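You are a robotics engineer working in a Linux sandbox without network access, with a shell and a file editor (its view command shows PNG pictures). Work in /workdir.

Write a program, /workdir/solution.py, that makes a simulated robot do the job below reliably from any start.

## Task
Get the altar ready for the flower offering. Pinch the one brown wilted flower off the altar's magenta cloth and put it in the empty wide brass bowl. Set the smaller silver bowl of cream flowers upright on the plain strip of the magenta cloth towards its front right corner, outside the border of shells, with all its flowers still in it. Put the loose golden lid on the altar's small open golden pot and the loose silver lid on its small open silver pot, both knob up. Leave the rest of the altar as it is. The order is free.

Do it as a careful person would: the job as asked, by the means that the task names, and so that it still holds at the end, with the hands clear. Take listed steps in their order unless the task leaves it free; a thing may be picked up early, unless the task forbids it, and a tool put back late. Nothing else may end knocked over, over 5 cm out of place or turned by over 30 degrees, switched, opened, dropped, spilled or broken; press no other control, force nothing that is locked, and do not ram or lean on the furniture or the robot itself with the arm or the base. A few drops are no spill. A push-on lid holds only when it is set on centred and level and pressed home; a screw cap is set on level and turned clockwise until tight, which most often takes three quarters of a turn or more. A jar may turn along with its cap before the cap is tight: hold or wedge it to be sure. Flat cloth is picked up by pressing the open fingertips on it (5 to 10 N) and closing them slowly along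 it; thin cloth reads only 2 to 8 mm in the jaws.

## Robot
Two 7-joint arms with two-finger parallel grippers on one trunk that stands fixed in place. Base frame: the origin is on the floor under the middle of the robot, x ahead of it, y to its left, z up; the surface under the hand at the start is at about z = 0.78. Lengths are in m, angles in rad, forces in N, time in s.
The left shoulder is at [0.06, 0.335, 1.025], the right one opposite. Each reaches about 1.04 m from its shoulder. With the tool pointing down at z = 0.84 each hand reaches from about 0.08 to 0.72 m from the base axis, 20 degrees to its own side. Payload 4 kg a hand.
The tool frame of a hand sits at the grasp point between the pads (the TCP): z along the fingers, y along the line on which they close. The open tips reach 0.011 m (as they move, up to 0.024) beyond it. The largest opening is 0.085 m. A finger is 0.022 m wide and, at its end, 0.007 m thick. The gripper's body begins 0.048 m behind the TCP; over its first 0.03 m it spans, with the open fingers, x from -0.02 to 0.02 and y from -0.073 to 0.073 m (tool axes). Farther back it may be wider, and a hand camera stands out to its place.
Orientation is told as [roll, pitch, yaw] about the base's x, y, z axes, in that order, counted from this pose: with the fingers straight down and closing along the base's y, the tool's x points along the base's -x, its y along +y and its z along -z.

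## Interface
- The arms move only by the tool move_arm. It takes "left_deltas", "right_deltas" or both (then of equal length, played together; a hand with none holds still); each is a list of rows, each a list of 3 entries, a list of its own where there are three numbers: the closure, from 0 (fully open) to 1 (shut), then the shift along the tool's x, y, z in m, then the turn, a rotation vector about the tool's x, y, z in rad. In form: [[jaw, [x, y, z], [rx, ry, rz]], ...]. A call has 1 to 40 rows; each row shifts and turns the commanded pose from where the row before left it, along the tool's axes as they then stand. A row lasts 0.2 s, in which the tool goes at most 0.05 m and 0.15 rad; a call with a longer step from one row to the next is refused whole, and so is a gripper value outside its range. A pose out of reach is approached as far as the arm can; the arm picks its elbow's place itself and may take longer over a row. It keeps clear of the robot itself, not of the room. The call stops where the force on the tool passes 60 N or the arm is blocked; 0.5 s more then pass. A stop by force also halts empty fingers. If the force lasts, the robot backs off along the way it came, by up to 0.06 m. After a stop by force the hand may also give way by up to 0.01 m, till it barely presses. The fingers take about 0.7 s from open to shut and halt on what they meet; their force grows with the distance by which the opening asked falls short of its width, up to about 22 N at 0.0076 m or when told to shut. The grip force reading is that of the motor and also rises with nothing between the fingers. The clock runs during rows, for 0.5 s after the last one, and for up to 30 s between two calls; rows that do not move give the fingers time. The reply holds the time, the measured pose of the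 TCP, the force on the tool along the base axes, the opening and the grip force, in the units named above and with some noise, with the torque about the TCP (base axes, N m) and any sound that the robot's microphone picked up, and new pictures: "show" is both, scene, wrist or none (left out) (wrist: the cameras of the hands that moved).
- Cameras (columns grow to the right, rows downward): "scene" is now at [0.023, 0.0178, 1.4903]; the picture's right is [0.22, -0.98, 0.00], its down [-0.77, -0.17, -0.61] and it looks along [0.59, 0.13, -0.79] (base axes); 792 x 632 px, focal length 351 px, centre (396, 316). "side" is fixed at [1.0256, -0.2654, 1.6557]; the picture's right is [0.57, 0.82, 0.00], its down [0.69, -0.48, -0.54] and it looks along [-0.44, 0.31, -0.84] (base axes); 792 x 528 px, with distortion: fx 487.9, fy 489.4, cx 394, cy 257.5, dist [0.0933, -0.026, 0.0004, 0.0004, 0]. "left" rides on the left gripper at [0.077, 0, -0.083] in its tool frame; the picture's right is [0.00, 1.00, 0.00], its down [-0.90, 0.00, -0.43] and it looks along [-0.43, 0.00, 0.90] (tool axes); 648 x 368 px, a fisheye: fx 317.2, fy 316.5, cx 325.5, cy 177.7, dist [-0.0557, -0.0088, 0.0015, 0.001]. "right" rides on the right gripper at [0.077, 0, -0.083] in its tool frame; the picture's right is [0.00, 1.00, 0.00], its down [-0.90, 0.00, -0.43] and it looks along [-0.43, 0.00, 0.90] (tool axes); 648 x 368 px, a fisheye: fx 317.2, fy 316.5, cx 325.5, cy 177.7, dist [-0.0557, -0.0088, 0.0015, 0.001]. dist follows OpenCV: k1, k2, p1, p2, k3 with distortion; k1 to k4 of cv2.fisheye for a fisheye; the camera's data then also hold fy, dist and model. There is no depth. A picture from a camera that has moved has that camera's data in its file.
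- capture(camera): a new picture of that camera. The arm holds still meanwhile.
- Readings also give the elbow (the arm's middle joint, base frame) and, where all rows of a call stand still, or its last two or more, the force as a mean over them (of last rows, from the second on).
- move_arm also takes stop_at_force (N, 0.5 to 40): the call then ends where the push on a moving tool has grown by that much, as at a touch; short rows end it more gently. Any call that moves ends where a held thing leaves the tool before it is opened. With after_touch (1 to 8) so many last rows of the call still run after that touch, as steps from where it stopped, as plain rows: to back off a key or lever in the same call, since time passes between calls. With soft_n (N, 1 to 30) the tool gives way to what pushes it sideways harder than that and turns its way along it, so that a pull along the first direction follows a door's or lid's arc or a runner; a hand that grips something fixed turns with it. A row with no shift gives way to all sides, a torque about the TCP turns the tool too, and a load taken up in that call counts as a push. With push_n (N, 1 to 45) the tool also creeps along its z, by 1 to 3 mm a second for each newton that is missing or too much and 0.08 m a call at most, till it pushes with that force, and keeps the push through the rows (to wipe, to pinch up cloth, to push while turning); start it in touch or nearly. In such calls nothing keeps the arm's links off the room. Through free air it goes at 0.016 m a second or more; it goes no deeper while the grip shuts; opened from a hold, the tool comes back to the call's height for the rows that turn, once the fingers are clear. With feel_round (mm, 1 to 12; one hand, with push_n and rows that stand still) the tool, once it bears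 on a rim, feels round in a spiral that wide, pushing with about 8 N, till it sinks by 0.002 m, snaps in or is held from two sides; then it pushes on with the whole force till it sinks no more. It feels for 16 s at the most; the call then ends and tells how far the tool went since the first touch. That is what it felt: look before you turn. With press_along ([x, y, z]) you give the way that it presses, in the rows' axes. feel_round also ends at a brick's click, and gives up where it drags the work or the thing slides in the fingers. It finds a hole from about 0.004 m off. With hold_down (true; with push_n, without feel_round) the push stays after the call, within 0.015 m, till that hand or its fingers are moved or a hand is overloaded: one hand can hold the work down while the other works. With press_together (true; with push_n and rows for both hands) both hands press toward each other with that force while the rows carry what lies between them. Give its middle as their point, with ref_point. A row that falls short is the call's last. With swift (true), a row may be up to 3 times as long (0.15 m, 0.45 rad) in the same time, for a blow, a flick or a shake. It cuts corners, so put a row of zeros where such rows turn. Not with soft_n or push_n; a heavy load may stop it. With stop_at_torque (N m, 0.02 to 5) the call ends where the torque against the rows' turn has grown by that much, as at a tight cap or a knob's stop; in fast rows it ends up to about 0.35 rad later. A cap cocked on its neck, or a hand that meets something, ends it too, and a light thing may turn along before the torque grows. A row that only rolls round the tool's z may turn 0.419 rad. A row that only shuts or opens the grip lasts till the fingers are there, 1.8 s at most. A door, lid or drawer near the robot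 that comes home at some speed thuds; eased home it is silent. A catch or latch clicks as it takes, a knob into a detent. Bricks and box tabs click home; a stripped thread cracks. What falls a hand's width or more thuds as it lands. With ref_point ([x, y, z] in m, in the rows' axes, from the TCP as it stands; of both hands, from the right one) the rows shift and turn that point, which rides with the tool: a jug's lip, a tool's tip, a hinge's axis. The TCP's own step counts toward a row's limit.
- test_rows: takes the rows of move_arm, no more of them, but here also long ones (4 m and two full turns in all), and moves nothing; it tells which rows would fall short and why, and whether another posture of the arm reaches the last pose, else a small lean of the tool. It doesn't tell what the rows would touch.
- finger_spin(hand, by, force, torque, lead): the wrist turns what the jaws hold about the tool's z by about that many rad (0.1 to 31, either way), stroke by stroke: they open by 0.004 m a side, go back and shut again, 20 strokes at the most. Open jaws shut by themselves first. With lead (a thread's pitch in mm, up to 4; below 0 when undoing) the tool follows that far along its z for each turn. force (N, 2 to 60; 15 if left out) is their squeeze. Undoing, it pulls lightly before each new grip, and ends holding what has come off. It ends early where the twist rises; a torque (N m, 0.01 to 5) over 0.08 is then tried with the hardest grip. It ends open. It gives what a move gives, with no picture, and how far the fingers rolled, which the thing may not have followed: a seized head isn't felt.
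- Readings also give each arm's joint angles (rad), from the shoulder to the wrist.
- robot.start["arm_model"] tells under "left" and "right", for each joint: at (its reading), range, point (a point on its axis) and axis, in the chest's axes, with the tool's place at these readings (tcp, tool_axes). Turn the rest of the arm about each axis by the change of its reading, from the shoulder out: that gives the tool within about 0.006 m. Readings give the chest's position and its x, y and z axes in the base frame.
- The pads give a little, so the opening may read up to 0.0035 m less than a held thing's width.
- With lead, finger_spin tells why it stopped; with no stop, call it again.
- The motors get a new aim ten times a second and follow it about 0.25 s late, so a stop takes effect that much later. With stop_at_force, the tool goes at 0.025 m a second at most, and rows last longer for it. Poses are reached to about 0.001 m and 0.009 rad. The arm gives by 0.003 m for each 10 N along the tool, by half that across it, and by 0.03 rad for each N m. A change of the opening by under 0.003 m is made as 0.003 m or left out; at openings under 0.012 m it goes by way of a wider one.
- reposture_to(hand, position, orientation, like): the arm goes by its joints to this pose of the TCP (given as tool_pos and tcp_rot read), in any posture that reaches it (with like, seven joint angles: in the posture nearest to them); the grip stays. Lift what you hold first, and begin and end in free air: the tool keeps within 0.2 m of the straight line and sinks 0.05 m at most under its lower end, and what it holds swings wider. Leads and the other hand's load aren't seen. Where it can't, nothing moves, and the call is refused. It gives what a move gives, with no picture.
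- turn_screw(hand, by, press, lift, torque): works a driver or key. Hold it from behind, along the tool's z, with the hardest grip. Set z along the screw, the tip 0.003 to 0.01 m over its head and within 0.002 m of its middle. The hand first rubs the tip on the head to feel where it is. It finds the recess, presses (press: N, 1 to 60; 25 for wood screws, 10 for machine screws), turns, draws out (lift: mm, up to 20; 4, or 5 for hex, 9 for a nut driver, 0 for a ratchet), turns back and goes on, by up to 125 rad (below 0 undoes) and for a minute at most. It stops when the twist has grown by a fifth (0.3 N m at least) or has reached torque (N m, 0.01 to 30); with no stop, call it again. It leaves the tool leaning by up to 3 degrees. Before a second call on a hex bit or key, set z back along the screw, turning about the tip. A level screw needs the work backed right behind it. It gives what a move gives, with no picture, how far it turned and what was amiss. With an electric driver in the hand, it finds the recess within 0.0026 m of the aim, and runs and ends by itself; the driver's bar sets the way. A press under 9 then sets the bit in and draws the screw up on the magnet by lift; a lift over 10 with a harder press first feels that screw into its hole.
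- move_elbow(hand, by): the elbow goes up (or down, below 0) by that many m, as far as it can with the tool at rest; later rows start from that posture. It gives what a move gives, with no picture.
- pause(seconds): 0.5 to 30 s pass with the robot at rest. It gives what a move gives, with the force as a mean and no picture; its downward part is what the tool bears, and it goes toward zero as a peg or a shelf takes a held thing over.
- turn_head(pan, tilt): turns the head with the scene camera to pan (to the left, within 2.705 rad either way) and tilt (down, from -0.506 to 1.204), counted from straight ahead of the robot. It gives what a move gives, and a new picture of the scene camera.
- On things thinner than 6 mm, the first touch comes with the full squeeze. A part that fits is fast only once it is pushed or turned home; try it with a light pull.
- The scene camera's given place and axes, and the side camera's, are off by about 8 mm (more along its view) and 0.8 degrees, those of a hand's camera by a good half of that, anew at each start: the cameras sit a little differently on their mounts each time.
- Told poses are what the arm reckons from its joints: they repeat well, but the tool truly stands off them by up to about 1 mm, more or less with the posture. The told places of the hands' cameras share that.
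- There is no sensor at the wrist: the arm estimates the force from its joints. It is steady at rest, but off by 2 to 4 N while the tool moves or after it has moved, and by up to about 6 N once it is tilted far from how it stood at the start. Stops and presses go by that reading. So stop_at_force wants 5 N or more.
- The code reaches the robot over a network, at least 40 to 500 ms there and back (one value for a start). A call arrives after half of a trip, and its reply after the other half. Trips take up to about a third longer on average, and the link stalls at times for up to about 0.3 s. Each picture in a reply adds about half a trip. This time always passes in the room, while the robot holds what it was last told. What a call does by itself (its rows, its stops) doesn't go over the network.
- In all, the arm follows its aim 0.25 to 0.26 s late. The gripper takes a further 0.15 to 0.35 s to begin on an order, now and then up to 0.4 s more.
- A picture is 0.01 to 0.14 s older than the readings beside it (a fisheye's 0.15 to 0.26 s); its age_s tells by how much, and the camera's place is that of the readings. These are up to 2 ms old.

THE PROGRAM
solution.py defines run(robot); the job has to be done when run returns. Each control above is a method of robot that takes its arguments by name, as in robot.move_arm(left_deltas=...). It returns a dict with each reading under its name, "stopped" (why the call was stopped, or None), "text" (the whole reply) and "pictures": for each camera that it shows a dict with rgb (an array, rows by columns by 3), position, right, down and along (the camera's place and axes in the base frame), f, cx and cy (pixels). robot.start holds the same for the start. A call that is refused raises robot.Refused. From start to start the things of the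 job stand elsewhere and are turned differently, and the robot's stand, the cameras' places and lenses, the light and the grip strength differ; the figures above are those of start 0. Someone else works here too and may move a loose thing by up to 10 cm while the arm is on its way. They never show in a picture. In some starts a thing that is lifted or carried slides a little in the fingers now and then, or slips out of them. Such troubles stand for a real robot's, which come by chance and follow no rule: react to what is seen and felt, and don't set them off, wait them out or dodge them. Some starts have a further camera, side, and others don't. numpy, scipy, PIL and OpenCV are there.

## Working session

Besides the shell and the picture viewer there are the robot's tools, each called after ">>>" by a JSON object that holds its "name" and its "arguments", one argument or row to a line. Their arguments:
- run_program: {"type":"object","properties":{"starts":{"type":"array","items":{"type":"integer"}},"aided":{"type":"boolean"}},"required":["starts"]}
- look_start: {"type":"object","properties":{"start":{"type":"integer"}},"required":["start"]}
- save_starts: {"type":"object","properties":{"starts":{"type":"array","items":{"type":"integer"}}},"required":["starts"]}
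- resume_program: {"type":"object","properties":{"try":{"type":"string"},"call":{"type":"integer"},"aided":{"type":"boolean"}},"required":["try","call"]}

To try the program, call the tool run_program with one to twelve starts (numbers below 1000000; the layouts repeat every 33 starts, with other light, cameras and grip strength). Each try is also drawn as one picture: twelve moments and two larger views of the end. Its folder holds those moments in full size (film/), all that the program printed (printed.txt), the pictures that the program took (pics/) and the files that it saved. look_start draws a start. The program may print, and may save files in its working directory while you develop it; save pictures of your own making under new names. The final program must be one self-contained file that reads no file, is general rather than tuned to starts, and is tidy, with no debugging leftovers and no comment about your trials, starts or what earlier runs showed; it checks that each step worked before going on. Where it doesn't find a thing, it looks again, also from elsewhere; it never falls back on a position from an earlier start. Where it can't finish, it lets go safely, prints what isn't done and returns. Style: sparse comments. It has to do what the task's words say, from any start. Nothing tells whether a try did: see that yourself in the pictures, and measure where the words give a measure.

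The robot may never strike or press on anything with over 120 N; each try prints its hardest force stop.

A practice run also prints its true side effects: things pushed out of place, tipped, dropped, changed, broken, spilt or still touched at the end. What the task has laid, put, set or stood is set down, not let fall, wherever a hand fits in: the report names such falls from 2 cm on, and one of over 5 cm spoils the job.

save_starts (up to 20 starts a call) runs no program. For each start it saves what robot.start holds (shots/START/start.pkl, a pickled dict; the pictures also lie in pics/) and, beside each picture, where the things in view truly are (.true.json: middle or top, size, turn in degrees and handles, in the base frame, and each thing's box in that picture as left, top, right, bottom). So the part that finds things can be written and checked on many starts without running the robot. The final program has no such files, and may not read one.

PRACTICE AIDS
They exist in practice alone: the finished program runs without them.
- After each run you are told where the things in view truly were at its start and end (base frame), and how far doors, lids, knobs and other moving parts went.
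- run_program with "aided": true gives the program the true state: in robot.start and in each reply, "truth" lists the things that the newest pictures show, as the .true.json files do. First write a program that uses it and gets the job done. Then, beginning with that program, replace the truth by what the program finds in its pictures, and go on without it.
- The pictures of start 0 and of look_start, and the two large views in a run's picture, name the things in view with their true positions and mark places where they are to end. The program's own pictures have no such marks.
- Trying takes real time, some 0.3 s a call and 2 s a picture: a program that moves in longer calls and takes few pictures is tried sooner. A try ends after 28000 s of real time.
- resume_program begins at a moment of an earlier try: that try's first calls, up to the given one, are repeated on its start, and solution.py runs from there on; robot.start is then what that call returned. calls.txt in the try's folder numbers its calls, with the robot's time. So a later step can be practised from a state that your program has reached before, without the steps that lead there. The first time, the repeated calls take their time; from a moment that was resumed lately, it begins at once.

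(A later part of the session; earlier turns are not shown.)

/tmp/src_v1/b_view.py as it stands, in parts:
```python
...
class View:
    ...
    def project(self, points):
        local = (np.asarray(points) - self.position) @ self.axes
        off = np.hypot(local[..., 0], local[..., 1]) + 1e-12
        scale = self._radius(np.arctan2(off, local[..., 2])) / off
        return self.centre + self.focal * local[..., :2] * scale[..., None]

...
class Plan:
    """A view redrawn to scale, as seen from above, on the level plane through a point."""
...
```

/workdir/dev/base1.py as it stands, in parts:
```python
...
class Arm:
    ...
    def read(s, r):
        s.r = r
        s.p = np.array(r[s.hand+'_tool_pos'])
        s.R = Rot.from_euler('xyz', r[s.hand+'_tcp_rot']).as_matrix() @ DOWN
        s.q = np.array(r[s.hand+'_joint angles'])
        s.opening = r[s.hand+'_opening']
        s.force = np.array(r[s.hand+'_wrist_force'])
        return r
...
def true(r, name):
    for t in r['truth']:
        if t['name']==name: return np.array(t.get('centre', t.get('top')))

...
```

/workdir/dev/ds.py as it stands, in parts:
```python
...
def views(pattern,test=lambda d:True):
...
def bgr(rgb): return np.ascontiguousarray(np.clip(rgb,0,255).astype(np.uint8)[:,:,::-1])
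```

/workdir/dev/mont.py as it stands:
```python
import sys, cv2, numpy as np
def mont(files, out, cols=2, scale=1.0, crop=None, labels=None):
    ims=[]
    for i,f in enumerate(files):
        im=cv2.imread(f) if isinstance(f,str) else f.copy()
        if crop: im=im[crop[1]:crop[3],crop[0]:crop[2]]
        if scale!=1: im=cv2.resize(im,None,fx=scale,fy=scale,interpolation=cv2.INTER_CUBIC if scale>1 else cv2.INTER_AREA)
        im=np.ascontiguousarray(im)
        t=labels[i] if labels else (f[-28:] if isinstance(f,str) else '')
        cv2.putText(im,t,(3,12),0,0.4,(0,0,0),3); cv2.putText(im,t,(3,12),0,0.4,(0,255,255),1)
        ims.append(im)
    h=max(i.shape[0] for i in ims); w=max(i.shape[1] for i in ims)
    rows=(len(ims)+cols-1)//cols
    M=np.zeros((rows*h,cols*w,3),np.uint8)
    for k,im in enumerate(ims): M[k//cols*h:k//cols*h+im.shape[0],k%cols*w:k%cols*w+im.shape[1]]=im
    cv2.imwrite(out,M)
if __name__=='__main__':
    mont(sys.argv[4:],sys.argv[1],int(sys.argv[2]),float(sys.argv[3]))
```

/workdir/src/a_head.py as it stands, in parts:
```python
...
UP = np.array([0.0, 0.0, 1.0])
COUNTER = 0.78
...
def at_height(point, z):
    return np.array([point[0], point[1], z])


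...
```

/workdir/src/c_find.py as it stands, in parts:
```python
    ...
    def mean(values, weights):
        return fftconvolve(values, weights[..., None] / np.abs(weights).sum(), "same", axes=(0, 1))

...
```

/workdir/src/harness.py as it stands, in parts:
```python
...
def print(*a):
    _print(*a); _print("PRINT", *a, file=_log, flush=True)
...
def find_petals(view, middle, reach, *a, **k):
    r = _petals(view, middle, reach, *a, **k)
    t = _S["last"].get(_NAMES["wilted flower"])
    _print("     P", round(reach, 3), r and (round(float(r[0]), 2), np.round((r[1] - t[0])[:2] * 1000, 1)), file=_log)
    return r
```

```bash
cd /workdir && cat src/e_job.py
```

```text
# ---------------------------------------------------------------- the job

Task = namedtuple("Task", "words arm step needs")


class Job:
    def __init__(self, robot):
        self.robot = robot
        self.left, self.right = Arm(robot, "left"), Arm(robot, "right")
        self.altar = None
        self.border = None
        self.ornaments = []
        self.places = {}
        self.missing = set()
        self.undone = [
            Task("the wilted flower into the brass bowl", self.right, self.clear_flower, ("wilted flower", "brass bowl")),
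            Task("the flower bowl onto the cloth", self.right, self.set_bowl, ("flower bowl",)),
            Task("the silver lid onto its pot", self.left, partial(self.cover, "silver"), ("silver pot", "silver lid")),
            Task("the golden lid onto its pot", self.left, partial(self.cover, "golden"), ("golden pot", "golden lid")),
        ]

    # ---- getting about

    def flanks(self):
        """Room kept free for the wall to the altar's left and the rack before its right corner."""
        deep, wide = self.altar.half
        return [self.altar.beside((-deep - 0.095, deep), (wide + 0.15, wide + 0.27), COUNTER + 2.0),
                self.altar.beside((-deep - 0.235, -deep - 0.075), (-wide - 0.3, -wide + 0.04), COUNTER + 0.245)]

    def things(self, without=()):
        return [Block(place, place[2] + SHAPES[name].height, SHAPES[name].radius)
                for name, place in self.places.items() if name not in without]

    def low_blocks(self, without=()):
        deep, wide = self.altar.half
        blocks = [self.altar, self.altar.beside((-deep - 0.13, deep), (wide + 0.05, wide + 0.15), COUNTER + 0.05)]
        if self.border is not None:
            blocks += [self.border, Block(self.border.middle, CLOTH + 0.08, 0.095)]
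        return blocks + self.things(without) + self.ornaments

    def hub(self, z):
        """A place over the open counter before the altar."""
        return self.altar.place(-self.altar.half[0] - 0.2, 0.1, z)

    def safe_height(self, arm, tcp, axes, blocks):
        """The lowest height of the TCP at which hand and load pass over what stands here, the elbow not cramped."""
        centres, radii = hand_balls(tcp, axes, max(arm.width, arm.opening))
        lowest = centres[:, 2] - radii
        if arm.load:
            centres = np.vstack([centres, tcp + axes @ arm.load.foot])
            radii, lowest = np.append(radii, SHAPES[arm.load.name].radius), np.append(lowest, centres[-1, 2])
        floor = np.full(len(radii), COUNTER + 0.018)
        for block in blocks:
            floor = np.maximum(floor, block.top - 2.0 * np.maximum(block.distance(centres) - radii - 0.012, 0.0))
        rise = np.max(floor + 0.012 - lowest)
        wrist = tcp - WRIST_TO_TCP * axes[:, 2] - arm.shoulder
        lacking = (WRIST_RANGE[0] - 0.015) ** 2 - wrist[0] ** 2 - wrist[1] ** 2
        return tcp[2] + (max(rise, np.sqrt(lacking) - wrist[2]) if lacking > 0 else rise)

    def travel(self, arm, tcp, axes, speed=None):
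        """Takes the hand to a pose, or as near above it as is clear, over low things and round tall ones."""
        blocks, flanks = self.low_blocks(without=arm.load[:1] if arm.load else ()), self.flanks()

        def route(*stops):
            poses = []
            for a, b in zip(stops, stops[1:]):
                count = int(max(apart(a[0], b[0]) / 0.01, angle_between(a[1], b[1]) / 0.05)) + 2
                for share in np.linspace(0, 1, count):
                    point, turned = between(a, b, share)
                    poses.append((at_height(point, max(point[2], self.safe_height(arm, point, turned, blocks))), turned))
            return poses

        def cost(poses):
            rooms = [min(clearance(*pose, max(arm.width, arm.opening), flanks), 0.02) for pose in poses]
            points = np.array([point for point, _ in poses])
            return np.linalg.norm(np.diff(points, axis=0) * [1, 1, 3], axis=1).sum() - 100 * min(rooms)

        routes = [route(arm.aim, (tcp, axes))]
        halfway, half_turned = between(arm.aim, (tcp, axes), 0.5)
        for aside in (0.02, 0.045):
            routes.append(route(arm.aim, (halfway - [0.0, arm.side * aside, 0.0], half_turned), (tcp, axes)))
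        for aside in ([0.0, 0.1, 0.0], [0.0, 0.0, 0.0], [0.08, 0.0, 0.0]):
            hub = self.hub(min(arm.aim[0][2], tcp[2])) + aside
            swung = Rotation.from_rotvec((arm.bearing(hub) - arm.bearing(arm.aim[0])) * UP).as_matrix() @ arm.aim[1]
            routes += [route(arm.aim, (hub, swung), (tcp, axes)), route(arm.aim, (hub, swung), (hub, axes), (tcp, axes))]
        arrived = arm.follow(min(routes, key=cost), speed or (0.1 if arm.load else 0.2))
        self.check_load(arm)
        if arm.load is None:
            arm.mind_elbow()
        if not arrived:
            raise Setback(f"the {arm.hand} hand did not get where it should")

    def choose_attitude(self, arm, point, in_tool, tilts, opening, without):
        """The attitude that brings a point of the tool to a place with the most room and the least twist."""
        blocks = self.flanks() + self.low_blocks(without)
        blocks = [block for block in blocks if block is not self.altar or point[2] < CLOTH]
        options = []
        for tilt in tilts:
            for swing in np.radians(np.arange(-100, 101, 10)):
                axes = attitude(arm.bearing(point) + swing, tilt)
                tcp = point - axes @ in_tool
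                poses = [tcp, tcp + 0.03 * UP - 0.04 * axes[:, 2]]
                if all(arm.reaches(pose, axes) for pose in poses):
                    room = min(clearance(pose, axes, opening, blocks) for pose in poses)
                    options.append((100 * min(room, 0.015) - 0.3 * abs(swing) - 2 * abs(tilt - tilts[0]), axes))
        if not options:
            raise Setback(f"the {without[0]} is out of reach")
        return max(options, key=lambda option: option[0])[1]

    def make_way(self, arm):
        """Takes a hand out of the head's view and turns its camera to the front."""
        tcp = arm.shoulder + [0.27, arm.side * 0.1, 0.1]
        heading = np.arctan2(arm.axes[1, 0], arm.axes[0, 0]) % (2 * np.pi)
        if arm.side * arm.joints[6] > 0:
            heading -= 2 * np.pi
        arm.follow([(at_height(arm.tcp, max(tcp[2], arm.tcp[2])), arm.axes),
                    (tcp, attitude(heading / 2, 0.0)), (tcp, attitude(0.0, 0.1))])

    def park(self, arm):
        tcp, axes = arm.shoulder + [0.27, arm.side * 0.1, 0.1], attitude(0.0, 0.1)
        self.travel(arm, self.hub(tcp[2]), axes)
        arm.move(tcp)

    # ---- looking

    def head_view(self, pan, tilt):
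        self.robot.turn_head(pan=pan, tilt=tilt)
        return View(self.robot.capture(camera="scene")["pictures"]["scene"])

    def locate_altar(self):
        for pan, tilt in ((0.0, 0.75), (0.35, 0.6), (-0.35, 0.6)):
            self.altar = find_altar(self.head_view(pan, tilt))
            if self.altar is not None:
                return
        raise Setback("the altar is not in sight")

    def calibrate(self, arm):
        """Finds how the hand's camera really sits by viewing the counter from several sides."""
        spot, views = self.hub(COUNTER), []
        self.travel(arm, at_height(spot, arm.tcp[2]), arm.aim[1])
        for height in (0.17, 0.2):
            for swing, tilt, rise in ((-1.5, 0.4, 0.0), (0.0, 0.0, 0.0), (0.0, 0.55, 0.07), (1.5, 0.4, 0.0)):
                axes = attitude(arm.bearing(spot) + swing, tilt)
                ahead = at_height(axes[:, 0], 0.0)
                self.travel(arm, spot + (height + rise) * UP - 0.1 * (tilt - 0.2) * ahead, axes)
                views.append(arm.look())
            mount = fit_mount(views, spot)
            if mount is not None:
                arm.mount = mount
                return

    def viewing_pose(self, x, y, height, tilt):
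        """The pose that puts a hand's camera over a place given from the middle of the altar's front edge."""
        axes = attitude(self.altar.yaw, tilt)
        return self.altar.place(x - self.altar.half[0], y, COUNTER + height) - axes @ CAMERA_IN_TOOL, axes

    def view_from(self, arm, viewpoint):
        arm.width = FULL_OPENING
        self.travel(arm, *self.viewing_pose(*viewpoint))
        return arm.look()

    def spot(self, view, name, levels, near=None, reach=None):
        """The merit and place of the best sighting of a thing on these levels, or None."""
        deep, wide = self.altar.half
        pot = name.replace("lid", "pot")
        others = self.things(without=(name, name.replace("pot", "lid"), pot))

        def on_counter(points):
            x, y = np.moveaxis(self.altar.local(points), -1, 0)
            sightlines = points + (view.position - points) * 0.03 / (view.position[2] - COUNTER)
            taken = self.low_blocks(without=(name,)) if name == "wilted flower" else []
            return (x < -deep + 0.01) & (y > -wide - 0.06) & (y < wide + 0.32) & outside(sightlines, taken)

        def on_cloth(points):
            taken = [] if name.endswith("pot") else others + self.ornaments
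            if name.endswith(("pot", "flower")):
                taken.append(self.border)
            return (self.altar.distance(points) < 0.01) & outside(points, taken)

        sightings = []
        for level in levels:
            middle = at_height(view.position if near is None else near, level)
            area = (middle, reach or min(view.position[2] - level, 0.4), on_counter if level == COUNTER else on_cloth)
            if name == "wilted flower":
                sightings.append((find_flower if level == CLOTH else find_petals)(view, *area))
            elif level != SEAT:
                sightings.append(find_round(view, name, *area))
            elif pot in self.places:
                sightings.append(find_round(view, name, at_height(self.places[pot], SEAT), 0.014, least=0.36))
        return max(filter(None, sightings), key=lambda sighting: sighting[0], default=None)

    def survey(self, arm):
        """Looks over the altar and the counter on a hand's side and notes what stands where."""
        view = self.view_from(arm, VIEWPOINTS[arm.hand][0])
        if arm is self.right:
            self.altar = find_altar(view) or self.altar
            self.border, _ = find_border(view, self.altar, [])
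        self.ornaments = []
        sightings = [(name, self.spot(view, name, [CLOTH]))
                     for name in (["wilted flower"] if arm is self.right else ["golden pot", "silver pot"])]
        for viewpoint in VIEWPOINTS[arm.hand][1:3]:
            counter = self.view_from(arm, viewpoint)
            sightings += [(name, self.spot(counter, name, [COUNTER])) for name in TINTS
                          if not name.endswith("pot") and self.places.get(name, UP * COUNTER)[2] == COUNTER]
        for name, (_, place) in sorted((pair for pair in sightings if pair[1]), key=lambda pair: pair[1][0]):
            self.places[name] = place
        _, self.ornaments = find_border(view, self.altar, self.things())

    def search(self, arm, name):
        """Looks for a thing from one place after another, beginning round where it was last seen."""
        last = self.altar.local(self.places.pop(name, arm.tcp)) + [self.altar.half[0], 0.0]
        nearby = []
        for offset in ((0.0, 0.0), (-0.05, 0.05), (0.05, -0.03)):
            pose = self.viewing_pose(*last + offset, 0.29, 0.45)
            if arm.reaches(*pose) and clearance(*pose, FULL_OPENING, self.flanks()) > 0.015:
                nearby.append((*last + offset, 0.29, 0.45))
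        usual = np.array(sorted(VIEWPOINTS[arm.hand], key=lambda viewpoint: apart(viewpoint, last)))
        for viewpoints in ([*nearby, *usual], usual + [-0.04, -0.03 * arm.side, 0.0, 0.05]):
            best = None
            for viewpoint in viewpoints:
                sighting = self.spot(self.view_from(arm, viewpoint), name, LEVELS[name])
                if sighting and (sighting[0] > 0.8 or best and apart(sighting[1], best[1]) < 0.01):
                    best = sighting
                    break
                best = max(filter(None, (best, sighting)), key=lambda sighting: sighting[0], default=None)
            if best:
                self.places[name] = best[1]
                self.missing.discard(name)
                return
        raise Impasse(f"the {name} is nowhere to be seen")

    def close_in(self, arm, name, pose_for):
        """Moves to where a thing is seen well and looks until it is where it was thought to be."""
        for _ in range(4):
            thought = self.places[name]
            tcp, axes = pose_for(thought)
            self.travel(arm, tcp, axes)
            view = arm.look()
            sighting = self.spot(view, name, [thought[2]], thought, 0.012)
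            if sighting:
                self.places[name] = sighting[1]
                return sighting[1], axes, view
            arm.shift(0.06 * UP - 0.06 * axes[:, 2])
            sighting = self.spot(arm.look(), name, [thought[2]], thought, 0.13)
            if sighting is None:
                break
            self.places[name] = sighting[1]
        self.missing.add(name)
        raise Setback(f"the {name} is not where it was")

    # ---- handling

    def take_up(self, arm, name, place):
        arm.load = Load(name, arm.axes.T @ (place - arm.tcp), (arm.tcp, arm.axes))

    def check_load(self, arm):
        """Makes sure that the hand still has its load; a flower is held too lightly to go by the squeeze alone."""
        if arm.load is None or arm.holds() or arm.load.name == "wilted flower" and not arm.halted:
            return
        if arm.steady_squeeze() < 0.3 or arm.opening < 0.003:
            name = arm.load.name
            self.places[name] = arm.tcp + arm.axes @ arm.load.foot
            self.missing.add(name)
            arm.load = None
            raise Slip(f"the {name} slipped out of the fingers")

    def set_down(self, arm, tcp, slack):
        """Lowers the hand to a place, and as much beyond it, until something bears."""
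        arm.move(at_height(tcp, arm.aim[0][2]), speed=0.05)
        if not arm.feel(tcp + 0.008 * UP):
            arm.feel(tcp - slack * UP, 0.001, 5.0)
        self.check_load(arm)

    def release(self, arm, width):
        self.places[arm.load.name] = arm.tcp + arm.axes @ arm.load.foot
        arm.load = None
        arm.grip(width)

    def pinch_flower(self, arm, name):
        """Takes a flower with no more force than holds it, the fingertips just clear of what it lies on."""
        arm.width = 0.032

        def over_flower(place):
            axes = self.choose_attitude(arm, place, FINGERTIPS, np.arange(0.05, 0.8, 0.05), arm.width, (name,))
            return place - axes @ FINGERTIPS + 0.03 * UP, axes

        place, axes, _ = self.close_in(arm, name, over_flower)
        tcp = place - axes @ FINGERTIPS + 0.006 * axes[2, 0] * UP
        self.set_down(arm, tcp, 0.005)
        if arm.tcp[2] > tcp[2] + 0.003:
            raise Setback(f"the fingers met something on their way to the {name}")
        height = arm.tcp[2] + 0.0021
        arm.move(at_height(arm.aim[0], height))
        # The jaws make no small steps, so each slightly tighter pinch starts from a wider opening.
        for width in 0.0222 - np.geomspace(0.002, 0.009, 18):
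            arm.grip(width + 0.0035)
            arm.hover(height)
            arm.grip(width)
            if arm.steady_squeeze() > 0.4:
                self.take_up(arm, name, place)
                arm.shift(0.003 * UP)
                if arm.steady_squeeze() > 0.3:
                    return
                arm.load = None
        self.missing.add(name)
        raise Setback(f"the pinch missed the {name}")

    def clear_flower(self, arm):
        flower, bowl, floor = "wilted flower", "brass bowl", 0.009 * UP

        def over_bowl(place):
            tilts = (0.15, 0.05, 0.3, 0.45, 0.6)
            axes = self.choose_attitude(arm, place + floor, FINGERTIPS, tilts, 0.03, (bowl, flower))
            return place - axes @ FINGERTIPS + 0.064 * UP - 0.025 * axes[:, 0], axes

        self.pinch_flower(arm, flower)
        try:
            place, axes, _ = self.close_in(arm, bowl, over_bowl)
            tcp = place + floor - axes @ FINGERTIPS
            arm.follow([(at_height(tcp, arm.aim[0][2]), axes), (tcp + 0.02 * UP, axes)], 0.1)
            if arm.feel(tcp) and arm.tcp[2] > tcp[2] + 0.006:
                self.check_load(arm)
                raise Setback("the fingers met something on their way into the brass bowl")
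            self.release(arm, 0.03)
        except Slip as slip:
            print(slip)
        place, _, view = self.close_in(arm, bowl, over_bowl)
        if find_petals(view, place + 0.005 * UP, 0.028, least=0.075) is None:
            self.missing.add(flower)
            raise Setback("the wilted flower is not in the brass bowl")
        self.places[flower] = place

    def carry_aside(self, arm):
        """Takes the load low along the altar's front towards the plain strip, so that it need not cross the shells."""
        name, (tcp, axes) = arm.load.name, arm.aim
        foot = tcp + axes @ arm.load.foot
        strip = self.altar.local(self.border.place(*-self.border.half, 0.0))[1]
        way = self.altar.place(self.altar.local(foot)[0], strip, COUNTER) - foot
        steps = []
        for step in np.linspace(0.02 * UP, 0.02 * UP + way, 20):
            if not (outside(foot + step, self.things(without=(name,)), SHAPES[name].radius + 0.005)
                    and clearance(tcp + step, axes, arm.opening, [self.altar]) > 0
                    and clearance(tcp + step, axes, arm.opening, self.flanks()) > 0.015):
                break
            steps.append(step)
        if steps:
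            arm.follow([(tcp + step, axes) for step in steps], 0.1)
            self.check_load(arm)

    def set_bowl(self, arm):
        name = "flower bowl"
        grasp = (SHAPES[name].rim - 0.002) * UP
        front, right = self.altar.local(self.border.place(*-self.border.half, 0.0))
        goal = self.altar.place(front + 0.075, (right - self.altar.half[1]) / 2, CLOTH)
        if not outside(goal, self.things(without=(name,)), SHAPES[name].radius):
            raise Impasse("the place for the flower bowl is not free")
        tilt = next((tilt for tilt in np.arange(0.15, 1.0, 0.05)
                     if arm.reaches(goal + grasp + 0.04 * UP, attitude(arm.bearing(goal) + 0.3, tilt))), 1.0)
        arm.width = FULL_OPENING

        def over_bowl(place):
            axes = self.choose_attitude(arm, place + grasp, np.zeros(3), (tilt,), FULL_OPENING, (name,))
            return place + grasp - 0.05 * axes[:, 2], axes

        place, axes, _ = self.close_in(arm, name, over_bowl)
        arm.move(at_height(place, arm.aim[0][2]))
        if arm.feel(place + grasp):
            raise Setback("the fingers met something on their way round the flower bowl")
        arm.grip(0.06)
        if not (arm.holds() and arm.opening < 0.076):
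            raise Setback("the grip missed the flower bowl")
        self.take_up(arm, name, place)
        if place[2] < CLOTH:
            self.carry_aside(arm)
        axes = self.choose_attitude(arm, goal + grasp, np.zeros(3), (tilt,), FULL_OPENING, (name,))
        self.travel(arm, goal + grasp + 0.015 * UP, axes, 0.15)
        foot = held_foot(arm.look(), name, arm.load.foot)
        self.set_down(arm, goal - axes @ foot, 0.012)
        self.release(arm, FULL_OPENING)
        arm.shift(0.03 * UP - 0.03 * axes[:, 2])
        sighting = self.spot(arm.look(), name, [CLOTH], goal, 0.01)
        if sighting is None:
            self.missing.add(name)
            raise Setback("the flower bowl does not stand where it should")
        self.places[name] = sighting[1]

    def cover(self, metal, arm):
        lid, pot = f"{metal} lid", f"{metal} pot"
        knob = (SHAPES[lid].height - KNOB_RADIUS) * UP
        in_tool = np.array([0.0, 0.0, tip_length(2 * KNOB_RADIUS) - (0.0035 if metal == "golden" else 0.007)])
        seat = at_height(self.places[pot], SEAT)
        for tilt in np.arange(0.3 if metal == "golden" else 0.4, 1.2, 0.02):
            axes = attitude(arm.bearing(seat), tilt)
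            if arm.reaches(seat + knob + 0.02 * UP - axes @ in_tool, axes):
                break
        if tilt > 0.8:
            in_tool[0] = -0.004
        arm.width = 0.05

        def over_lid(place):
            axes = self.choose_attitude(arm, place + knob, in_tool, (tilt,), 0.03, (lid,))
            return place + knob - axes @ in_tool - 0.045 * axes[:, 2], axes

        def before_pot(place):
            axes = attitude(arm.bearing(place), tilt)
            back = at_height(axes[:, 0], 0.0) / np.cos(tilt) * np.interp(tilt, (0.6, 1.0), (0.05, 0.09))
            return at_height(place, SEAT + 0.0185) - back - axes @ arm.load.foot, axes

        place, axes, _ = self.close_in(arm, lid, over_lid)
        tcp = place + knob - axes @ in_tool
        arm.width = 0.024
        arm.move(at_height(tcp, arm.aim[0][2]))
        if arm.feel(tcp):
            raise Setback(f"the fingers met something on their way to the {lid}")
        arm.grip(0.0)
        if not (arm.holds() and arm.opening < 0.012):
            raise Setback(f"the grip missed the {lid}'s knob")
        self.take_up(arm, lid, place)

        place, axes, view = self.close_in(arm, pot, before_pot)
        foot = held_foot(view, lid, arm.load.foot * [1, 0, 1])
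        seat = at_height(place, SEAT)
        self.travel(arm, seat + 0.012 * UP - axes @ foot, axes)
        arm.rest()
        self.set_down(arm, seat - arm.axes @ foot, 0.0)
        self.release(arm, 0.056)
        self.settle_lid(arm, lid, seat, in_tool)

    def settle_lid(self, arm, lid, seat, in_tool):
        """Looks at a lid that was let go on its pot, and eases it towards the middle until it lies level."""
        height = arm.tcp[2]
        for _ in range(6):
            arm.shift(-0.012 * arm.axes[:, 2])
            view = arm.look()
            sighting = self.spot(view, lid, [SEAT])
            if sighting is None:
                self.missing.add(lid)
                raise Setback(f"the {lid} is not on its pot")
            foot = sighting[1]
            knob = find_knob(view, foot) if lid == "silver lid" else foot
            if apart(foot, seat) > (0.0045 if lid == "silver lid" else 0.0025):
                ease = seat - foot
            elif apart(knob, foot) > 0.0014:
                ease = at_height(knob - foot, 0.0) * 0.002 / apart(knob, foot)
                seat = foot + ease
            else:
                self.places[lid] = foot
                arm.shift(0.02 * UP - 0.02 * arm.axes[:, 2])
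                return
            arm.width = 0.024
            arm.move(at_height(knob - arm.axes @ in_tool, height), speed=0.05)
            arm.grip(0.0)
            arm.follow([(arm.aim[0] + 0.001 * UP + share * ease, arm.aim[1]) for share in (0, 1)], 0.01)
            arm.grip(0.056)
        raise Setback(f"the {lid} does not lie level")

    # ---- the whole

    def let_go(self, arm):
        """Puts what the hand holds back where it came from, and lifts the hand clear."""
        arm.rest()
        if arm.load:
            tcp, axes = arm.load.origin
            try:
                self.travel(arm, tcp + 0.02 * UP, axes)
            except Setback as setback:
                print(setback)
        if arm.load:
            arm.rest()
            arm.feel(at_height(arm.tcp, arm.load.origin[0][2]))
            arm.load = None
        arm.grip(min(max(arm.width, arm.opening + 0.015), FULL_OPENING))
        if arm.tcp[2] < CLOTH + 0.12:
            arm.shift(0.03 * UP - 0.03 * arm.axes[:, 2])

    def attempt(self, arm, step, needs=()):
        """Tries a step until it has worked, looking anew for whatever went missing; tells whether it did."""
        for _ in range(6):
            try:
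                for name in needs:
                    if name in self.missing or name not in self.places:
                        self.search(arm, name)
                step(arm)
                return True
            except (Setback, self.robot.Refused) as setback:
                print(setback)
                self.let_go(arm)
                if isinstance(setback, Impasse):
                    break
        return False

    def carry_out(self):
        self.make_way(self.left)
        self.make_way(self.right)
        self.locate_altar()
        for arm in (self.right, self.left):
            ready = self.attempt(arm, self.calibrate) and self.attempt(arm, self.survey)
            for task in [task for task in self.undone if task.arm is arm and ready]:
                if self.attempt(arm, task.step, task.needs):
                    self.undone.remove(task)
            self.attempt(arm, self.park)
            if not ready:
                return


def run(robot):
    job = Job(robot)
    try:
        job.carry_out()
    except (Setback, robot.Refused) as setback:
        print(setback)
    for task in job.undone:
        print("Not done:", task.words)
    if not job.undone:
        print("The altar is ready.")
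```

```bash
cd /workdir && cat src/harness.py src/drop.py; for s in 14 18 21 17; do echo == $s; cat runs/023_start$s/printed.txt; done; ls runs/023_start14 | head -100 | tr '\n' ' '
```

```text
# ================= development harness =================
import pickle as _pickle, inspect as _inspect, time as _time
_NAMES = {"wilted flower": "wilted jasmine flower", "brass bowl": "brass offering bowl", "flower bowl": "small flower bowl",
          "golden lid": "golden turmeric pot lid", "silver lid": "silver kumkum pot lid",
          "golden pot": "golden turmeric pot", "silver pot": "silver kumkum pot"}
_S = dict(truth=None, n=0, calls=0, last={})
_log = open("log.txt", "w")
_print = print
def print(*a):
    _print(*a); _print("PRINT", *a, file=_log, flush=True)
def _where():
    return [f.function for f in _inspect.stack()[2:12] if f.function in dir(Job) + dir(Arm) and not f.function.startswith("_")]
class _Spy:
    def __init__(s, robot):
        s._r = robot; s.start = robot.start; s.Refused = robot.Refused
        s._see(robot.start)
    def _see(s, r):
        if r.get("truth") is None: return
        _S["truth"] = r["truth"]
        for t in r["truth"]:
            if t["name"] == "magenta cloth": _S["goal"] = np.array(t["top"])
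            if t["name"] in _NAMES.values():
                v = (t["centre"], t["tilt"], t["foot_top_z"])
                if _S["last"].get(t["name"]) != v: _print("      T", t["name"], *v, file=_log)
                _S["last"][t["name"]] = v
    def __getattr__(s, k):
        def call(**kw):
            r = getattr(s._r, k)(**kw); _S["calls"] += 1
            h = "left" if "left_deltas" in kw else "right" if "right_deltas" in kw else kw.get("hand")
            if h and k != "test_rows":
                extra = [l for l in r["text"].split("\n") if not l.startswith(("left_", "right_", "clock", "chest", "head", "left joints", "right joints"))]
                _print(_S["calls"], r["clock"], "<".join(_where()[:3]), h[0], len(kw.get(h + "_deltas", [])), r[h + "_tool_pos"], "w", r[h + "_opening"], "g", r[h + "_grip_force"],
                       "F", r[h + "_wrist_force"], "q", np.round(r[h + "_joint angles"], 1).tolist(), " | ".join(extra)[:170], file=_log, flush=True)
            s._see(r)
            return r
        return call
def _keep(view, hand):
    w = _where()
    _pickle.dump(dict(picture=view.picture, tool=view.tool, hand=hand, truth=_S["truth"], last=dict(_S["last"]), goal=_S.get("goal"), where=w, call=_S["calls"],
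                      mount=_S.get(hand, np.zeros(6)), places=dict(_S["job"].places)), open("v%03d.pkl" % _S["n"], "wb"))
    _print("   VIEW", _S["n"], hand, "<".join(w[:3]), file=_log, flush=True)
    view.truth = _S["truth"]; _S["n"] += 1
    return view
_look, _head, _init, _run, _set_down = Arm.look, Job.head_view, Job.__init__, run, Job.set_down
def _look2(self):
    _S[self.hand] = self.mount
    return _keep(_look(self), self.hand)
def _init2(self, robot):
    _S["job"] = self; _init(self, robot)
Arm.look, Job.__init__ = _look2, _init2
def _traced(f):
    def g(view, *a, **k):
        r = f(view, *a, **k)
        name = a[0] if isinstance(a[0], str) else "wilted flower"
        t = _S["last"].get(_NAMES.get(name))
        if f.__name__ == "held_foot": _print("     H", name, np.round(a[1] * 1000, 1), np.round(r * 1000, 1), file=_log)
        elif r: _print("     S", name, round(r[0], 2), np.round(r[1], 4), "err", t and np.round((r[1] - t[0])[:2] * 1000, 1), file=_log)
        elif "survey" not in _where(): _print("     S", name, None, file=_log)
        return r
    return g
find_round, find_flower, held_foot = _traced(find_round), _traced(find_flower), _traced(held_foot)
Job.head_view = lambda self, *a: _keep(_head(self, *a), "scene")
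def run(robot):
    _run(_Spy(robot))
    _print("CPU", _time.process_time(), "mounts", np.round(_S["job"].left.mount * 1000, 1), np.round(_S["job"].right.mount * 1000, 1), file=_log, flush=True)
    L = {k: _S["last"].get(n) for k, n in _NAMES.items()}
    if all(L.values()):
        print("END", *[f"{m} off {apart(L[m + ' lid'][0], L[m + ' pot'][0]) * 1000:.0f} z {L[m + ' lid'][0][2]} tilt {L[m + ' lid'][1]};" for m in ("golden", "silver")],
              f"flower off {apart(L['wilted flower'][0], L['brass bowl'][0]) * 1000:.0f}; bowl off {apart(L['flower bowl'][0], _S['goal']) * 1000:.0f} tilt {L['flower bowl'][1]}")

_petals = find_petals
def find_petals(view, middle, reach, *a, **k):
    r = _petals(view, middle, reach, *a, **k)
    t = _S["last"].get(_NAMES["wilted flower"])
    _print("     P", round(reach, 3), r and (round(float(r[0]), 2), np.round((r[1] - t[0])[:2] * 1000, 1)), file=_log)
    return r


# ===== emulated drops (development only) =====
_PENDING = ["wilted flower"]
_play0 = Arm._play
_rng = np.random.default_rng()
def _play_drop(self, poses, **options):
    if self.load and self.load.name in _PENDING and len(poses) > 10 and not options:
        _PENDING.remove(self.load.name)
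        k = int(_rng.integers(2, min(len(poses) - 6, 34)))
        rows = []
        for i, (tcp, axes) in enumerate(poses[:k + 4]):
            rows.append([float(1 - (self.width if i < k else min(self.opening + 0.03, .085)) / FULL_OPENING), (self.aim[1].T @ (tcp - self.aim[0])).tolist(), Rotation.from_matrix(self.aim[1].T @ axes).as_rotvec().tolist()])
            self.aim = (tcp, axes)
        self._note(self.robot.move_arm(**{f"{self.hand}_deltas": rows}))
        print("(emulated drop)", self.load.name, np.round(poses[k + 1][0], 3))
        self.grip(self.width)
        self.halted = True
        return False
    return _play0(self, poses, **options)
Arm._play = _play_drop
== 14
(emulated drop) wilted flower [ 0.606 -0.122  0.875]
the wilted flower slipped out of the fingers
the wilted flower is not in the brass bowl
the wilted flower is not where it was
the wilted flower is nowhere to be seen
the grip missed the golden lid's knob
Not done: the wilted flower into the brass bowl
END golden off 1 z 0.89 tilt 0; silver off 0 z 0.896 tilt 0; flower off 139; bowl off 3 tilt 0
== 18
(emulated drop) wilted flower [ 0.63  -0.238  0.884]
the wilted flower slipped out of the fingers
the wilted flower is not in the brass bowl
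the wilted flower is not where it was
the wilted flower is not where it was
the wilted flower is not where it was
the wilted flower is not where it was
the wilted flower is not where it was
Not done: the wilted flower into the brass bowl
END golden off 0 z 0.89 tilt 0; silver off 1 z 0.896 tilt 0; flower off 232; bowl off 2 tilt 0
== 21
(emulated drop) wilted flower [ 0.637 -0.143  0.892]
the wilted flower slipped out of the fingers
the wilted flower is not in the brass bowl
the wilted flower is not where it was
the wilted flower is not where it was
the wilted flower is not where it was
the wilted flower is not where it was
the right hand did not get where it should
Not done: the wilted flower into the brass bowl
END golden off 2 z 0.89 tilt 0; silver off 1 z 0.896 tilt 0; flower off 250; bowl off 1 tilt 0
== 17
(emulated drop) wilted flower [ 0.667 -0.211  0.905]
the wilted flower slipped out of the fingers
the wilted flower is not in the brass bowl
the golden lid does not lie level
The altar is ready.
END golden off 3 z 0.89 tilt 0; silver off 1 z 0.896 tilt 0; flower off 2; bowl off 1 tilt 0
calls.txt film film.png log.txt pics printed.txt solution.py v000.pkl v001.pkl v002.pkl v003.pkl v004.pkl v005.pkl v006.pkl v007.pkl v008.pkl v009.pkl v010.pkl v011.pkl v012.pkl v013.pkl v014.pkl v015.pkl v016.pkl v017.pkl v018.pkl v019.pkl v020.pkl v021.pkl v022.pkl v023.pkl v024.pkl v025.pkl v026.pkl v027.pkl v028.pkl v029.pkl v030.pkl v031.pkl v032.pkl v033.pkl v034.pkl v035.pkl v036.pkl v037.pkl v038.pkl v039.pkl v040.pkl v041.pkl v042.pkl v043.pkl v044.pkl v045.pkl v046.pkl v047.pkl v048.pkl v049.pkl v050.pkl v051.pkl 
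```

```bash
cd /workdir && grep -n "not in the brass" runs/023_start18/log.txt; awk '/not in the brass/{f=1} f{print; n++} n>45{exit}' runs/023_start18/log.txt | sed 's/ q \[[^]]*\]//' | cut -c1-200
```

```text
69:PRINT the wilted flower is not in the brass bowl
PRINT the wilted flower is not in the brass bowl
70 120.1 grip<let_go<attempt r 3 [0.4218, -0.1584, 0.8653] w 0.0348 g 0.1 F [2.2, -1.0, -0.8] 
71 121.8 follow<move<shift r 5 [0.4179, -0.1602, 0.9252] w 0.0348 g 0.0 F [-1.2, -0.5, -2.8] 
72 124.2 follow<travel<view_from r 7 [0.5659, -0.2196, 0.9624] w 0.0852 g 0.1 F [0.0, 2.5, -1.1] 
   VIEW 12 right view_from<search<attempt
     P 0.293 (0.4, array([-2.6, -0. ]))
     S wilted flower None
75 129.4 follow<travel<view_from r 4 [0.5151, -0.1704, 0.9615] w 0.0852 g 0.0 F [-1.0, 1.4, -0.6] 
   VIEW 13 right view_from<search<attempt
     P 0.292 (0.47, array([-3.6,  0.9]))
     S wilted flower None
78 135.6 follow<travel<close_in r 8 [0.6481, -0.2533, 0.8806] w 0.0319 g 0.1 F [-0.6, 1.6, -0.9] 
   VIEW 14 right close_in<pinch_flower<clear_flower
     P 0.012 None
81 139.5 follow<move<shift r 8 [0.6386, -0.2523, 1.0001] w 0.0319 g 0.2 F [0.1, 0.4, -5.0] 
   VIEW 15 right close_in<pinch_flower<clear_flower
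     P 0.13 None
PRINT the wilted flower is not where it was
85 144.2 grip<let_go<attempt r 3 [0.6385, -0.2526, 0.9995] w 0.0473 g 0.1 F [-0.9, 0.1, -4.3] 
86 146.3 follow<travel<view_from r 5 [0.5634, -0.2036, 0.9617] w 0.0852 g 0.0 F [0.6, -0.2, 0.4] 
   VIEW 16 right view_from<search<attempt
     P 0.292 (0.38, array([-2.6,  0.4]))
     S wilted flower None
89 150.9 follow<travel<view_from r 6 [0.663, -0.2824, 0.9615] w 0.0852 g 0.2 F [-0.6, 3.2, -0.3] 
   VIEW 17 right view_from<search<attempt
     P 0.293 None
     S wilted flower None
92 156.8 follow<travel<view_from r 8 [0.6195, -0.2197, 1.1672] w 0.0852 g 0.1 F [0.4, 0.4, -3.7] 
   VIEW 18 right view_from<search<attempt
     P 0.4 None
     S wilted flower None
95 164.1 follow<travel<view_from r 6 [0.5251, -0.2691, 1.0933] w 0.0852 g 0.0 F [1.1, 1.3, 1.1] 
   VIEW 19 right view_from<search<attempt
     P 0.4 None
     S wilted flower None
98 171.1 follow<travel<view_from r 7 [0.6971, -0.2901, 0.9993] w 0.0852 g 0.1 F [-0.4, 1.3, -0.1] 
   VIEW 20 right view_from<search<attempt
     P 0.331 None
     S wilted flower None
101 176.4 follow<travel<view_from r 9 [0.5069, -0.1187, 1.0108] w 0.0852 g 0.1 F [0.9, -1.4, 0.4] 
102 178.9 mind_elbow<travel<view_from r 0 [0.5067, -0.119, 1.0107] w 0.0852 g 0.1 F [0.2, -0.8, -1.5] right hand out of reach, approached as far as the arm can: row 1
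   VIEW 21 right view_from<search<attempt
     P 0.343 (0.34, array([-2.7,  2.1]))
     S wilted flower None
105 184.7 follow<travel<close_in r 9 [0.6486, -0.2518, 0.8801] w 0.0317 g 0.1 F [-1.2, 1.1, -0.7] 
   VIEW 22 right close_in<pinch_flower<clear_flower
```

```bash
cd /workdir && awk '/not in the brass/{f=1} f{print; n++} n>30{exit}' runs/023_start21/log.txt | sed 's/ q \[[^]]*\]//' | cut -c1-200; grep -B8 "did not get" runs/023_start21/log.txt | cut -c1-330
```

```text
PRINT the wilted flower is not in the brass bowl
88 137.4 grip<let_go<attempt r 3 [0.4045, -0.0815, 0.8647] w 0.0343 g 0.0 F [0.6, -0.9, -0.8] 
89 139.1 follow<move<shift r 5 [0.4018, -0.0834, 0.9246] w 0.0343 g 0.1 F [1.3, -2.6, -4.9] 
90 141.5 follow<travel<view_from r 8 [0.5746, -0.1244, 0.9616] w 0.0853 g 0.0 F [-0.8, 1.0, -0.7] 
   VIEW 12 right view_from<search<attempt
     P 0.292 None
     S wilted flower None
93 145.6 follow<travel<view_from r 4 [0.5246, -0.0738, 0.9618] w 0.0853 g 0.1 F [1.8, -0.4, -3.0] 
   VIEW 13 right view_from<search<attempt
     P 0.292 None
     S wilted flower None
96 150.7 follow<travel<view_from r 8 [0.6199, -0.1155, 1.1684] w 0.0853 g 0.1 F [-0.6, 1.7, -4.7] 
   VIEW 14 right view_from<search<attempt
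     P 0.4 None
     S wilted flower None
99 156.3 follow<travel<view_from r 6 [0.5257, -0.1624, 1.0932] w 0.0853 g 0.0 F [1.9, 0.5, -0.7] 
   VIEW 15 right view_from<search<attempt
     P 0.4 None
     S wilted flower 0.41 [0.745  0.2013 0.855 ] err [102.  386.3]
102 162.6 follow<travel<view_from r 7 [0.6955, -0.1856, 0.9993] w 0.0853 g 0.1 F [0.0, 0.0, -1.8] 
   VIEW 16 right view_from<search<attempt
     P 0.331 None
     S wilted flower None
105 167.8 follow<travel<view_from r 9 [0.5077, -0.0137, 1.01] w 0.0853 g 0.1 F [3.0, -2.5, -2.3] 
   VIEW 17 right view_from<search<attempt
     P 0.341 None
     S wilted flower None
108 172.4 follow<travel<view_from r 6 [0.3833, -0.0104, 1.0116] w 0.0853 g 0.0 F [2.9, -1.2, -1.6] 
   VIEW 18 right view_from<search<attempt
     P 0.341 None
     S wilted flower None
   VIEW 50 right view_from<search<attempt
     P 0.341 None
     S wilted flower None
218 378.1 follow<travel<view_from r 8 [0.5257, -0.1628, 1.0942] w 0.0847 g 0.0 F [0.7, 0.0, -1.3] q [1.0, 0.2, 0.7, 1.6, 0.0, 1.0, -0.4] 
   VIEW 51 right view_from<search<attempt
     P 0.4 None
     S wilted flower 0.26 [0.7456 0.2029 0.855 ] err [102.6 387.9]
221 385.8 follow<travel<close_in r 14 [0.7373, 0.1937, 0.9491] w 0.0316 g 0.0 F [1.8, -0.6, -4.7] q [0.7, 1.3, 0.3, 0.0, -0.3, 1.3, 0.0] right hand out of reach, approached as far as the arm can: row 14 (row 14: joint 4 at its end (1 is at the shoulder); short by 0.005 m and 0.0 rad)
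PRINT the right hand did not get where it should
```

```bash
cd /workdir && cat > /tmp/a.py <<'E'
exec(open('/workdir/dev/ds.py').read())
ims=[];labs=[]
for run,ns in (('023_start18',(12,13,14,15)),('023_start21',(12,13,17,18)),('023_start14',(12,13,14,15))):
    for v in views(run):
        if int(v.tag[-3:]) in ns:
            im=bgr(v.rgb)
            t=v.d['last'].get('wilted jasmine flower')
            p=v.project(np.array(t[0]))
            cv2.circle(im,tuple(int(x) for x in p),22,(0,255,0),1)
            print(v.tag,t,v.d['where'][:2])
            ims.append(im);labs.append(v.tag)
mont(ims,'/tmp/m.png',3,1.0,labels=labs)
E
python3 /tmp/a.py
```

```text
023s18v012 ([0.65, -0.254, 0.783], 0, [0.78, 0.786]) ['view_from', 'search']
023s18v013 ([0.65, -0.254, 0.783], 0, [0.78, 0.786]) ['view_from', 'search']
023s18v014 ([0.65, -0.254, 0.783], 0, [0.78, 0.786]) ['close_in', 'pinch_flower']
023s18v015 ([0.65, -0.254, 0.783], 0, [0.78, 0.786]) ['close_in', 'pinch_flower']
023s21v012 ([0.643, -0.185, 0.783], 180, [0.78, 0.786]) ['view_from', 'search']
023s21v013 ([0.643, -0.185, 0.783], 180, [0.78, 0.786]) ['view_from', 'search']
023s21v017 ([0.643, -0.185, 0.783], 180, [0.78, 0.786]) ['view_from', 'search']
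023s21v018 ([0.643, -0.185, 0.783], 180, [0.78, 0.786]) ['view_from', 'search']
023s14v012 ([0.636, -0.114, 0.783], 180, [0.78, 0.786]) ['view_from', 'search']
023s14v013 ([0.636, -0.114, 0.783], 180, [0.78, 0.786]) ['view_from', 'search']
023s14v014 ([0.636, -0.114, 0.783], 180, [0.78, 0.786]) ['view_from', 'search']
023s14v015 ([0.636, -0.114, 0.783], 180, [0.78, 0.786]) ['view_from', 'search']
```

View /tmp/m.png

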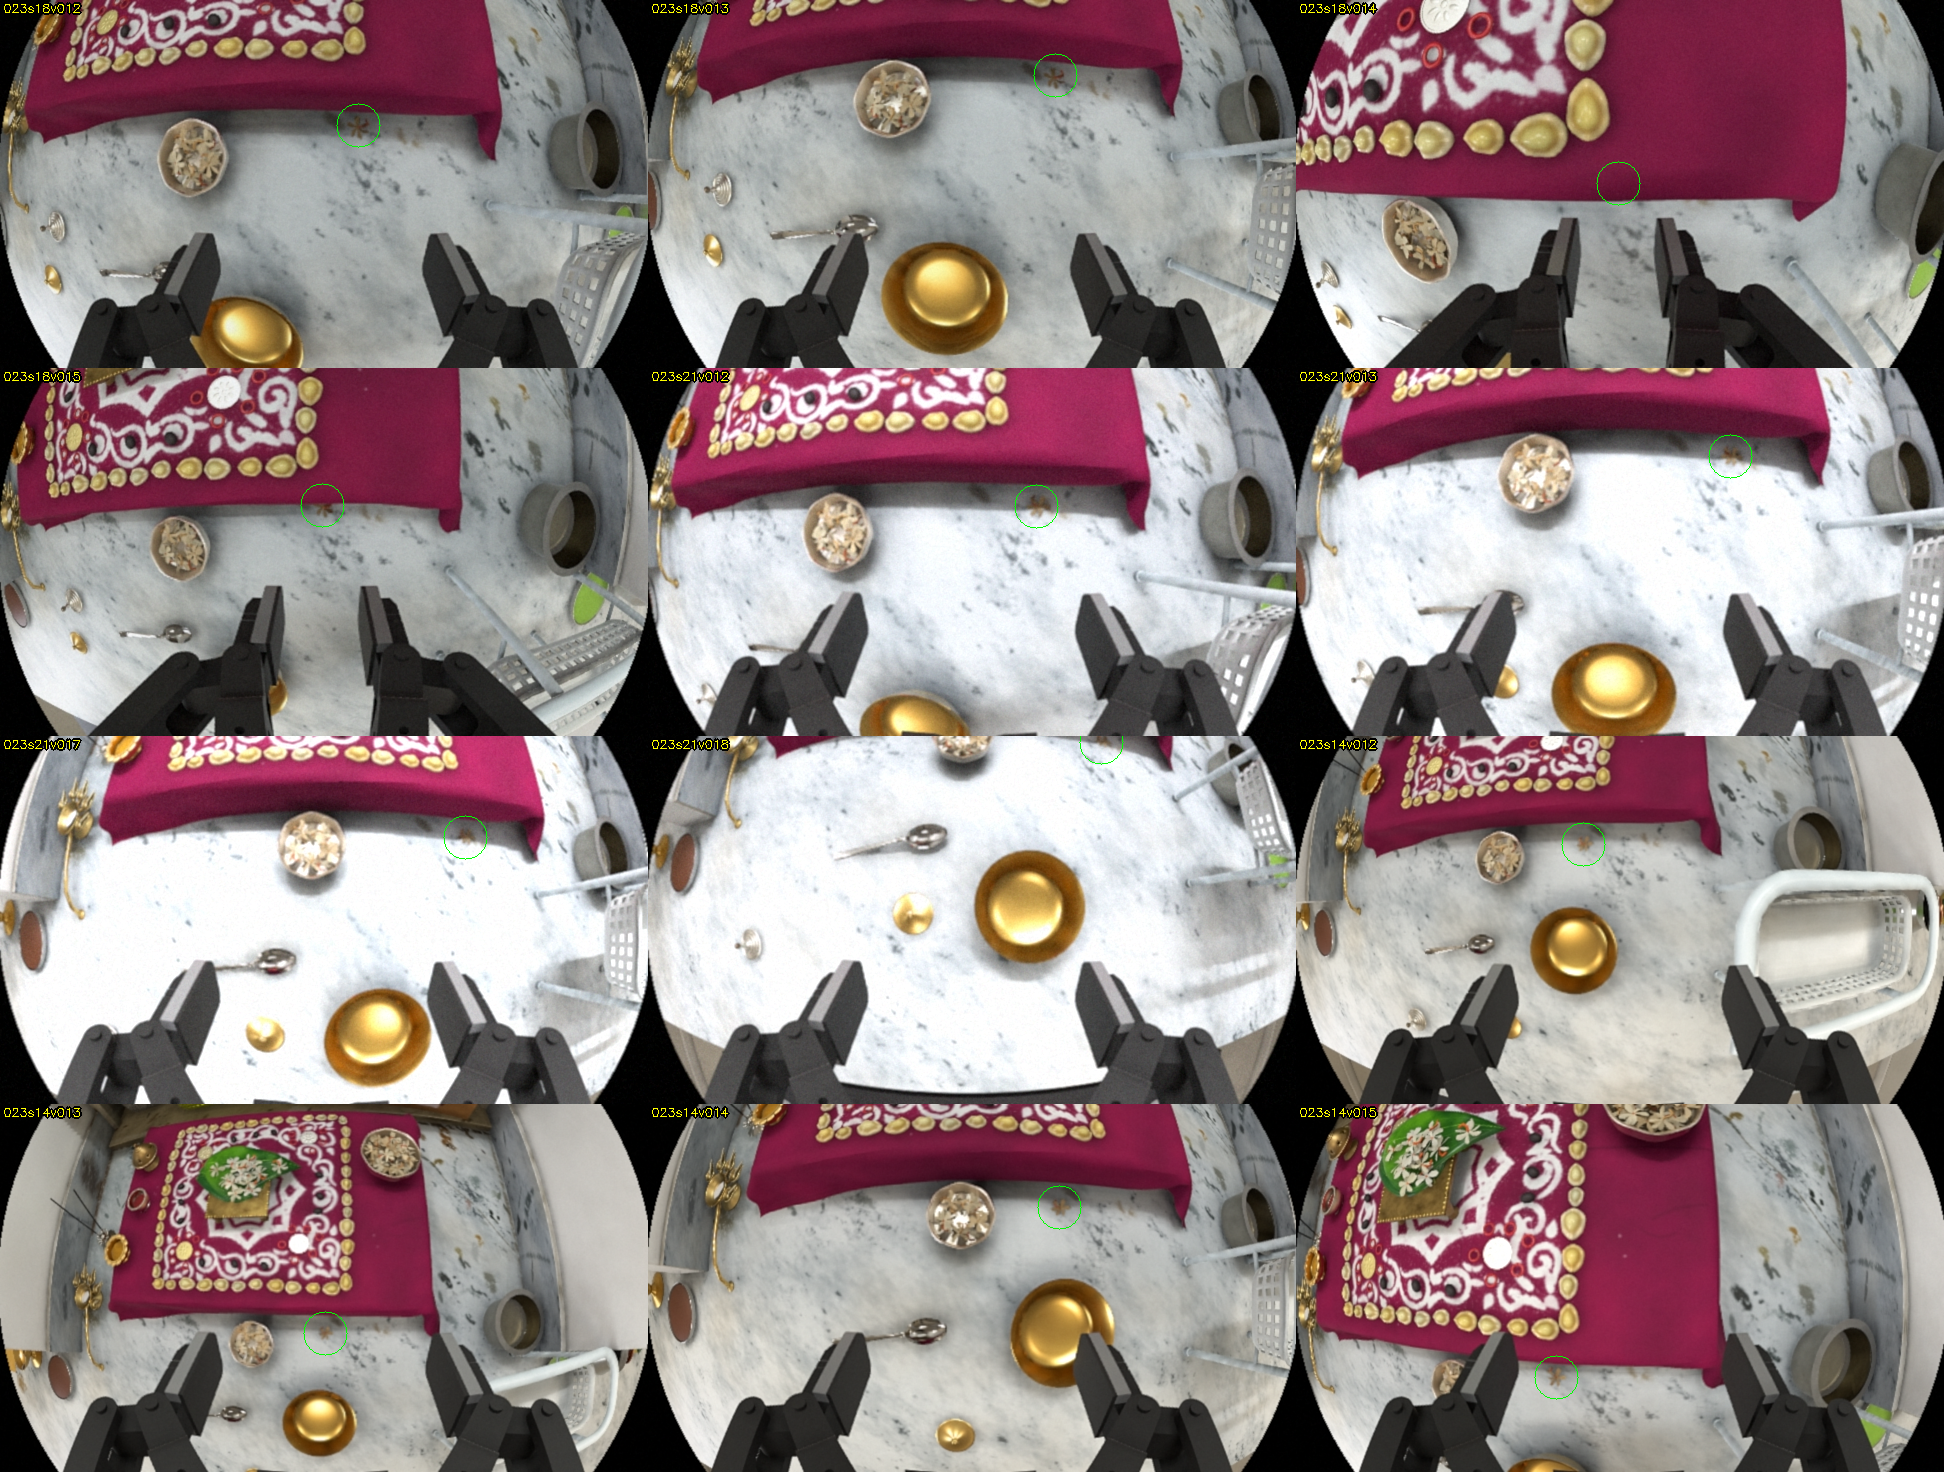

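```bash
cd /workdir && cat > /tmp/a.py <<'E'
exec(open('/workdir/dev/ds.py').read())
ims=[];labs=[]
for v in views('02[0-3]_start*', lambda d:d['hand']=='right' and 'search' in d['where'] or 'pinch_flower' in d['where']):
    t=v.true.get('wilted flower')
    if not t or t['centre'][2]>0.79: continue
    c=at_height(t['centre'],COUNTER)
    pl=Plan(v,c+.003*UP,0.02,0.0004)
    if pl.seen.mean()<0.9: continue
    r=find_petals(v,c,0.008,least=0.0)
    ims.append(bgr(pl.rgb)); labs.append(f"{v.tag[1:]}")
    cv2.putText(ims[-1],"%.2f d%.2f"%(r[0] if r else 0,np.linalg.norm(v.position-c)),(2,97),0,.35,(0,255,0))
print(len(ims))
mont(ims[:120],'/tmp/m.png',14,1.3,labels=labs[:120])
E
python3 /tmp/a.py
```

```text
Traceback (most recent call last):
  File "/tmp/a.py", line 3, in <module>
    for v in views('02[0-3]_start*', lambda d:d['hand']=='right' and 'search' in d['where'] or 'pinch_flower' in d['where']):
             ~~~~~^^^^^^^^^^^^^^^^^^^^^^^^^^^^^^^^^^^^^^^^^^^^^^^^^^^^^^^^^^^^^^^^^^^^^^^^^^^^^^^^^^^^^^^^^^^^^^^^^^^^^^^^^^
  File "<string>", line 15, in views
  File "/tmp/a.py", line 3, in <lambda>
    for v in views('02[0-3]_start*', lambda d:d['hand']=='right' and 'search' in d['where'] or 'pinch_flower' in d['where']):
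                                              ~^^^^^^^^
KeyError: 'hand'
```

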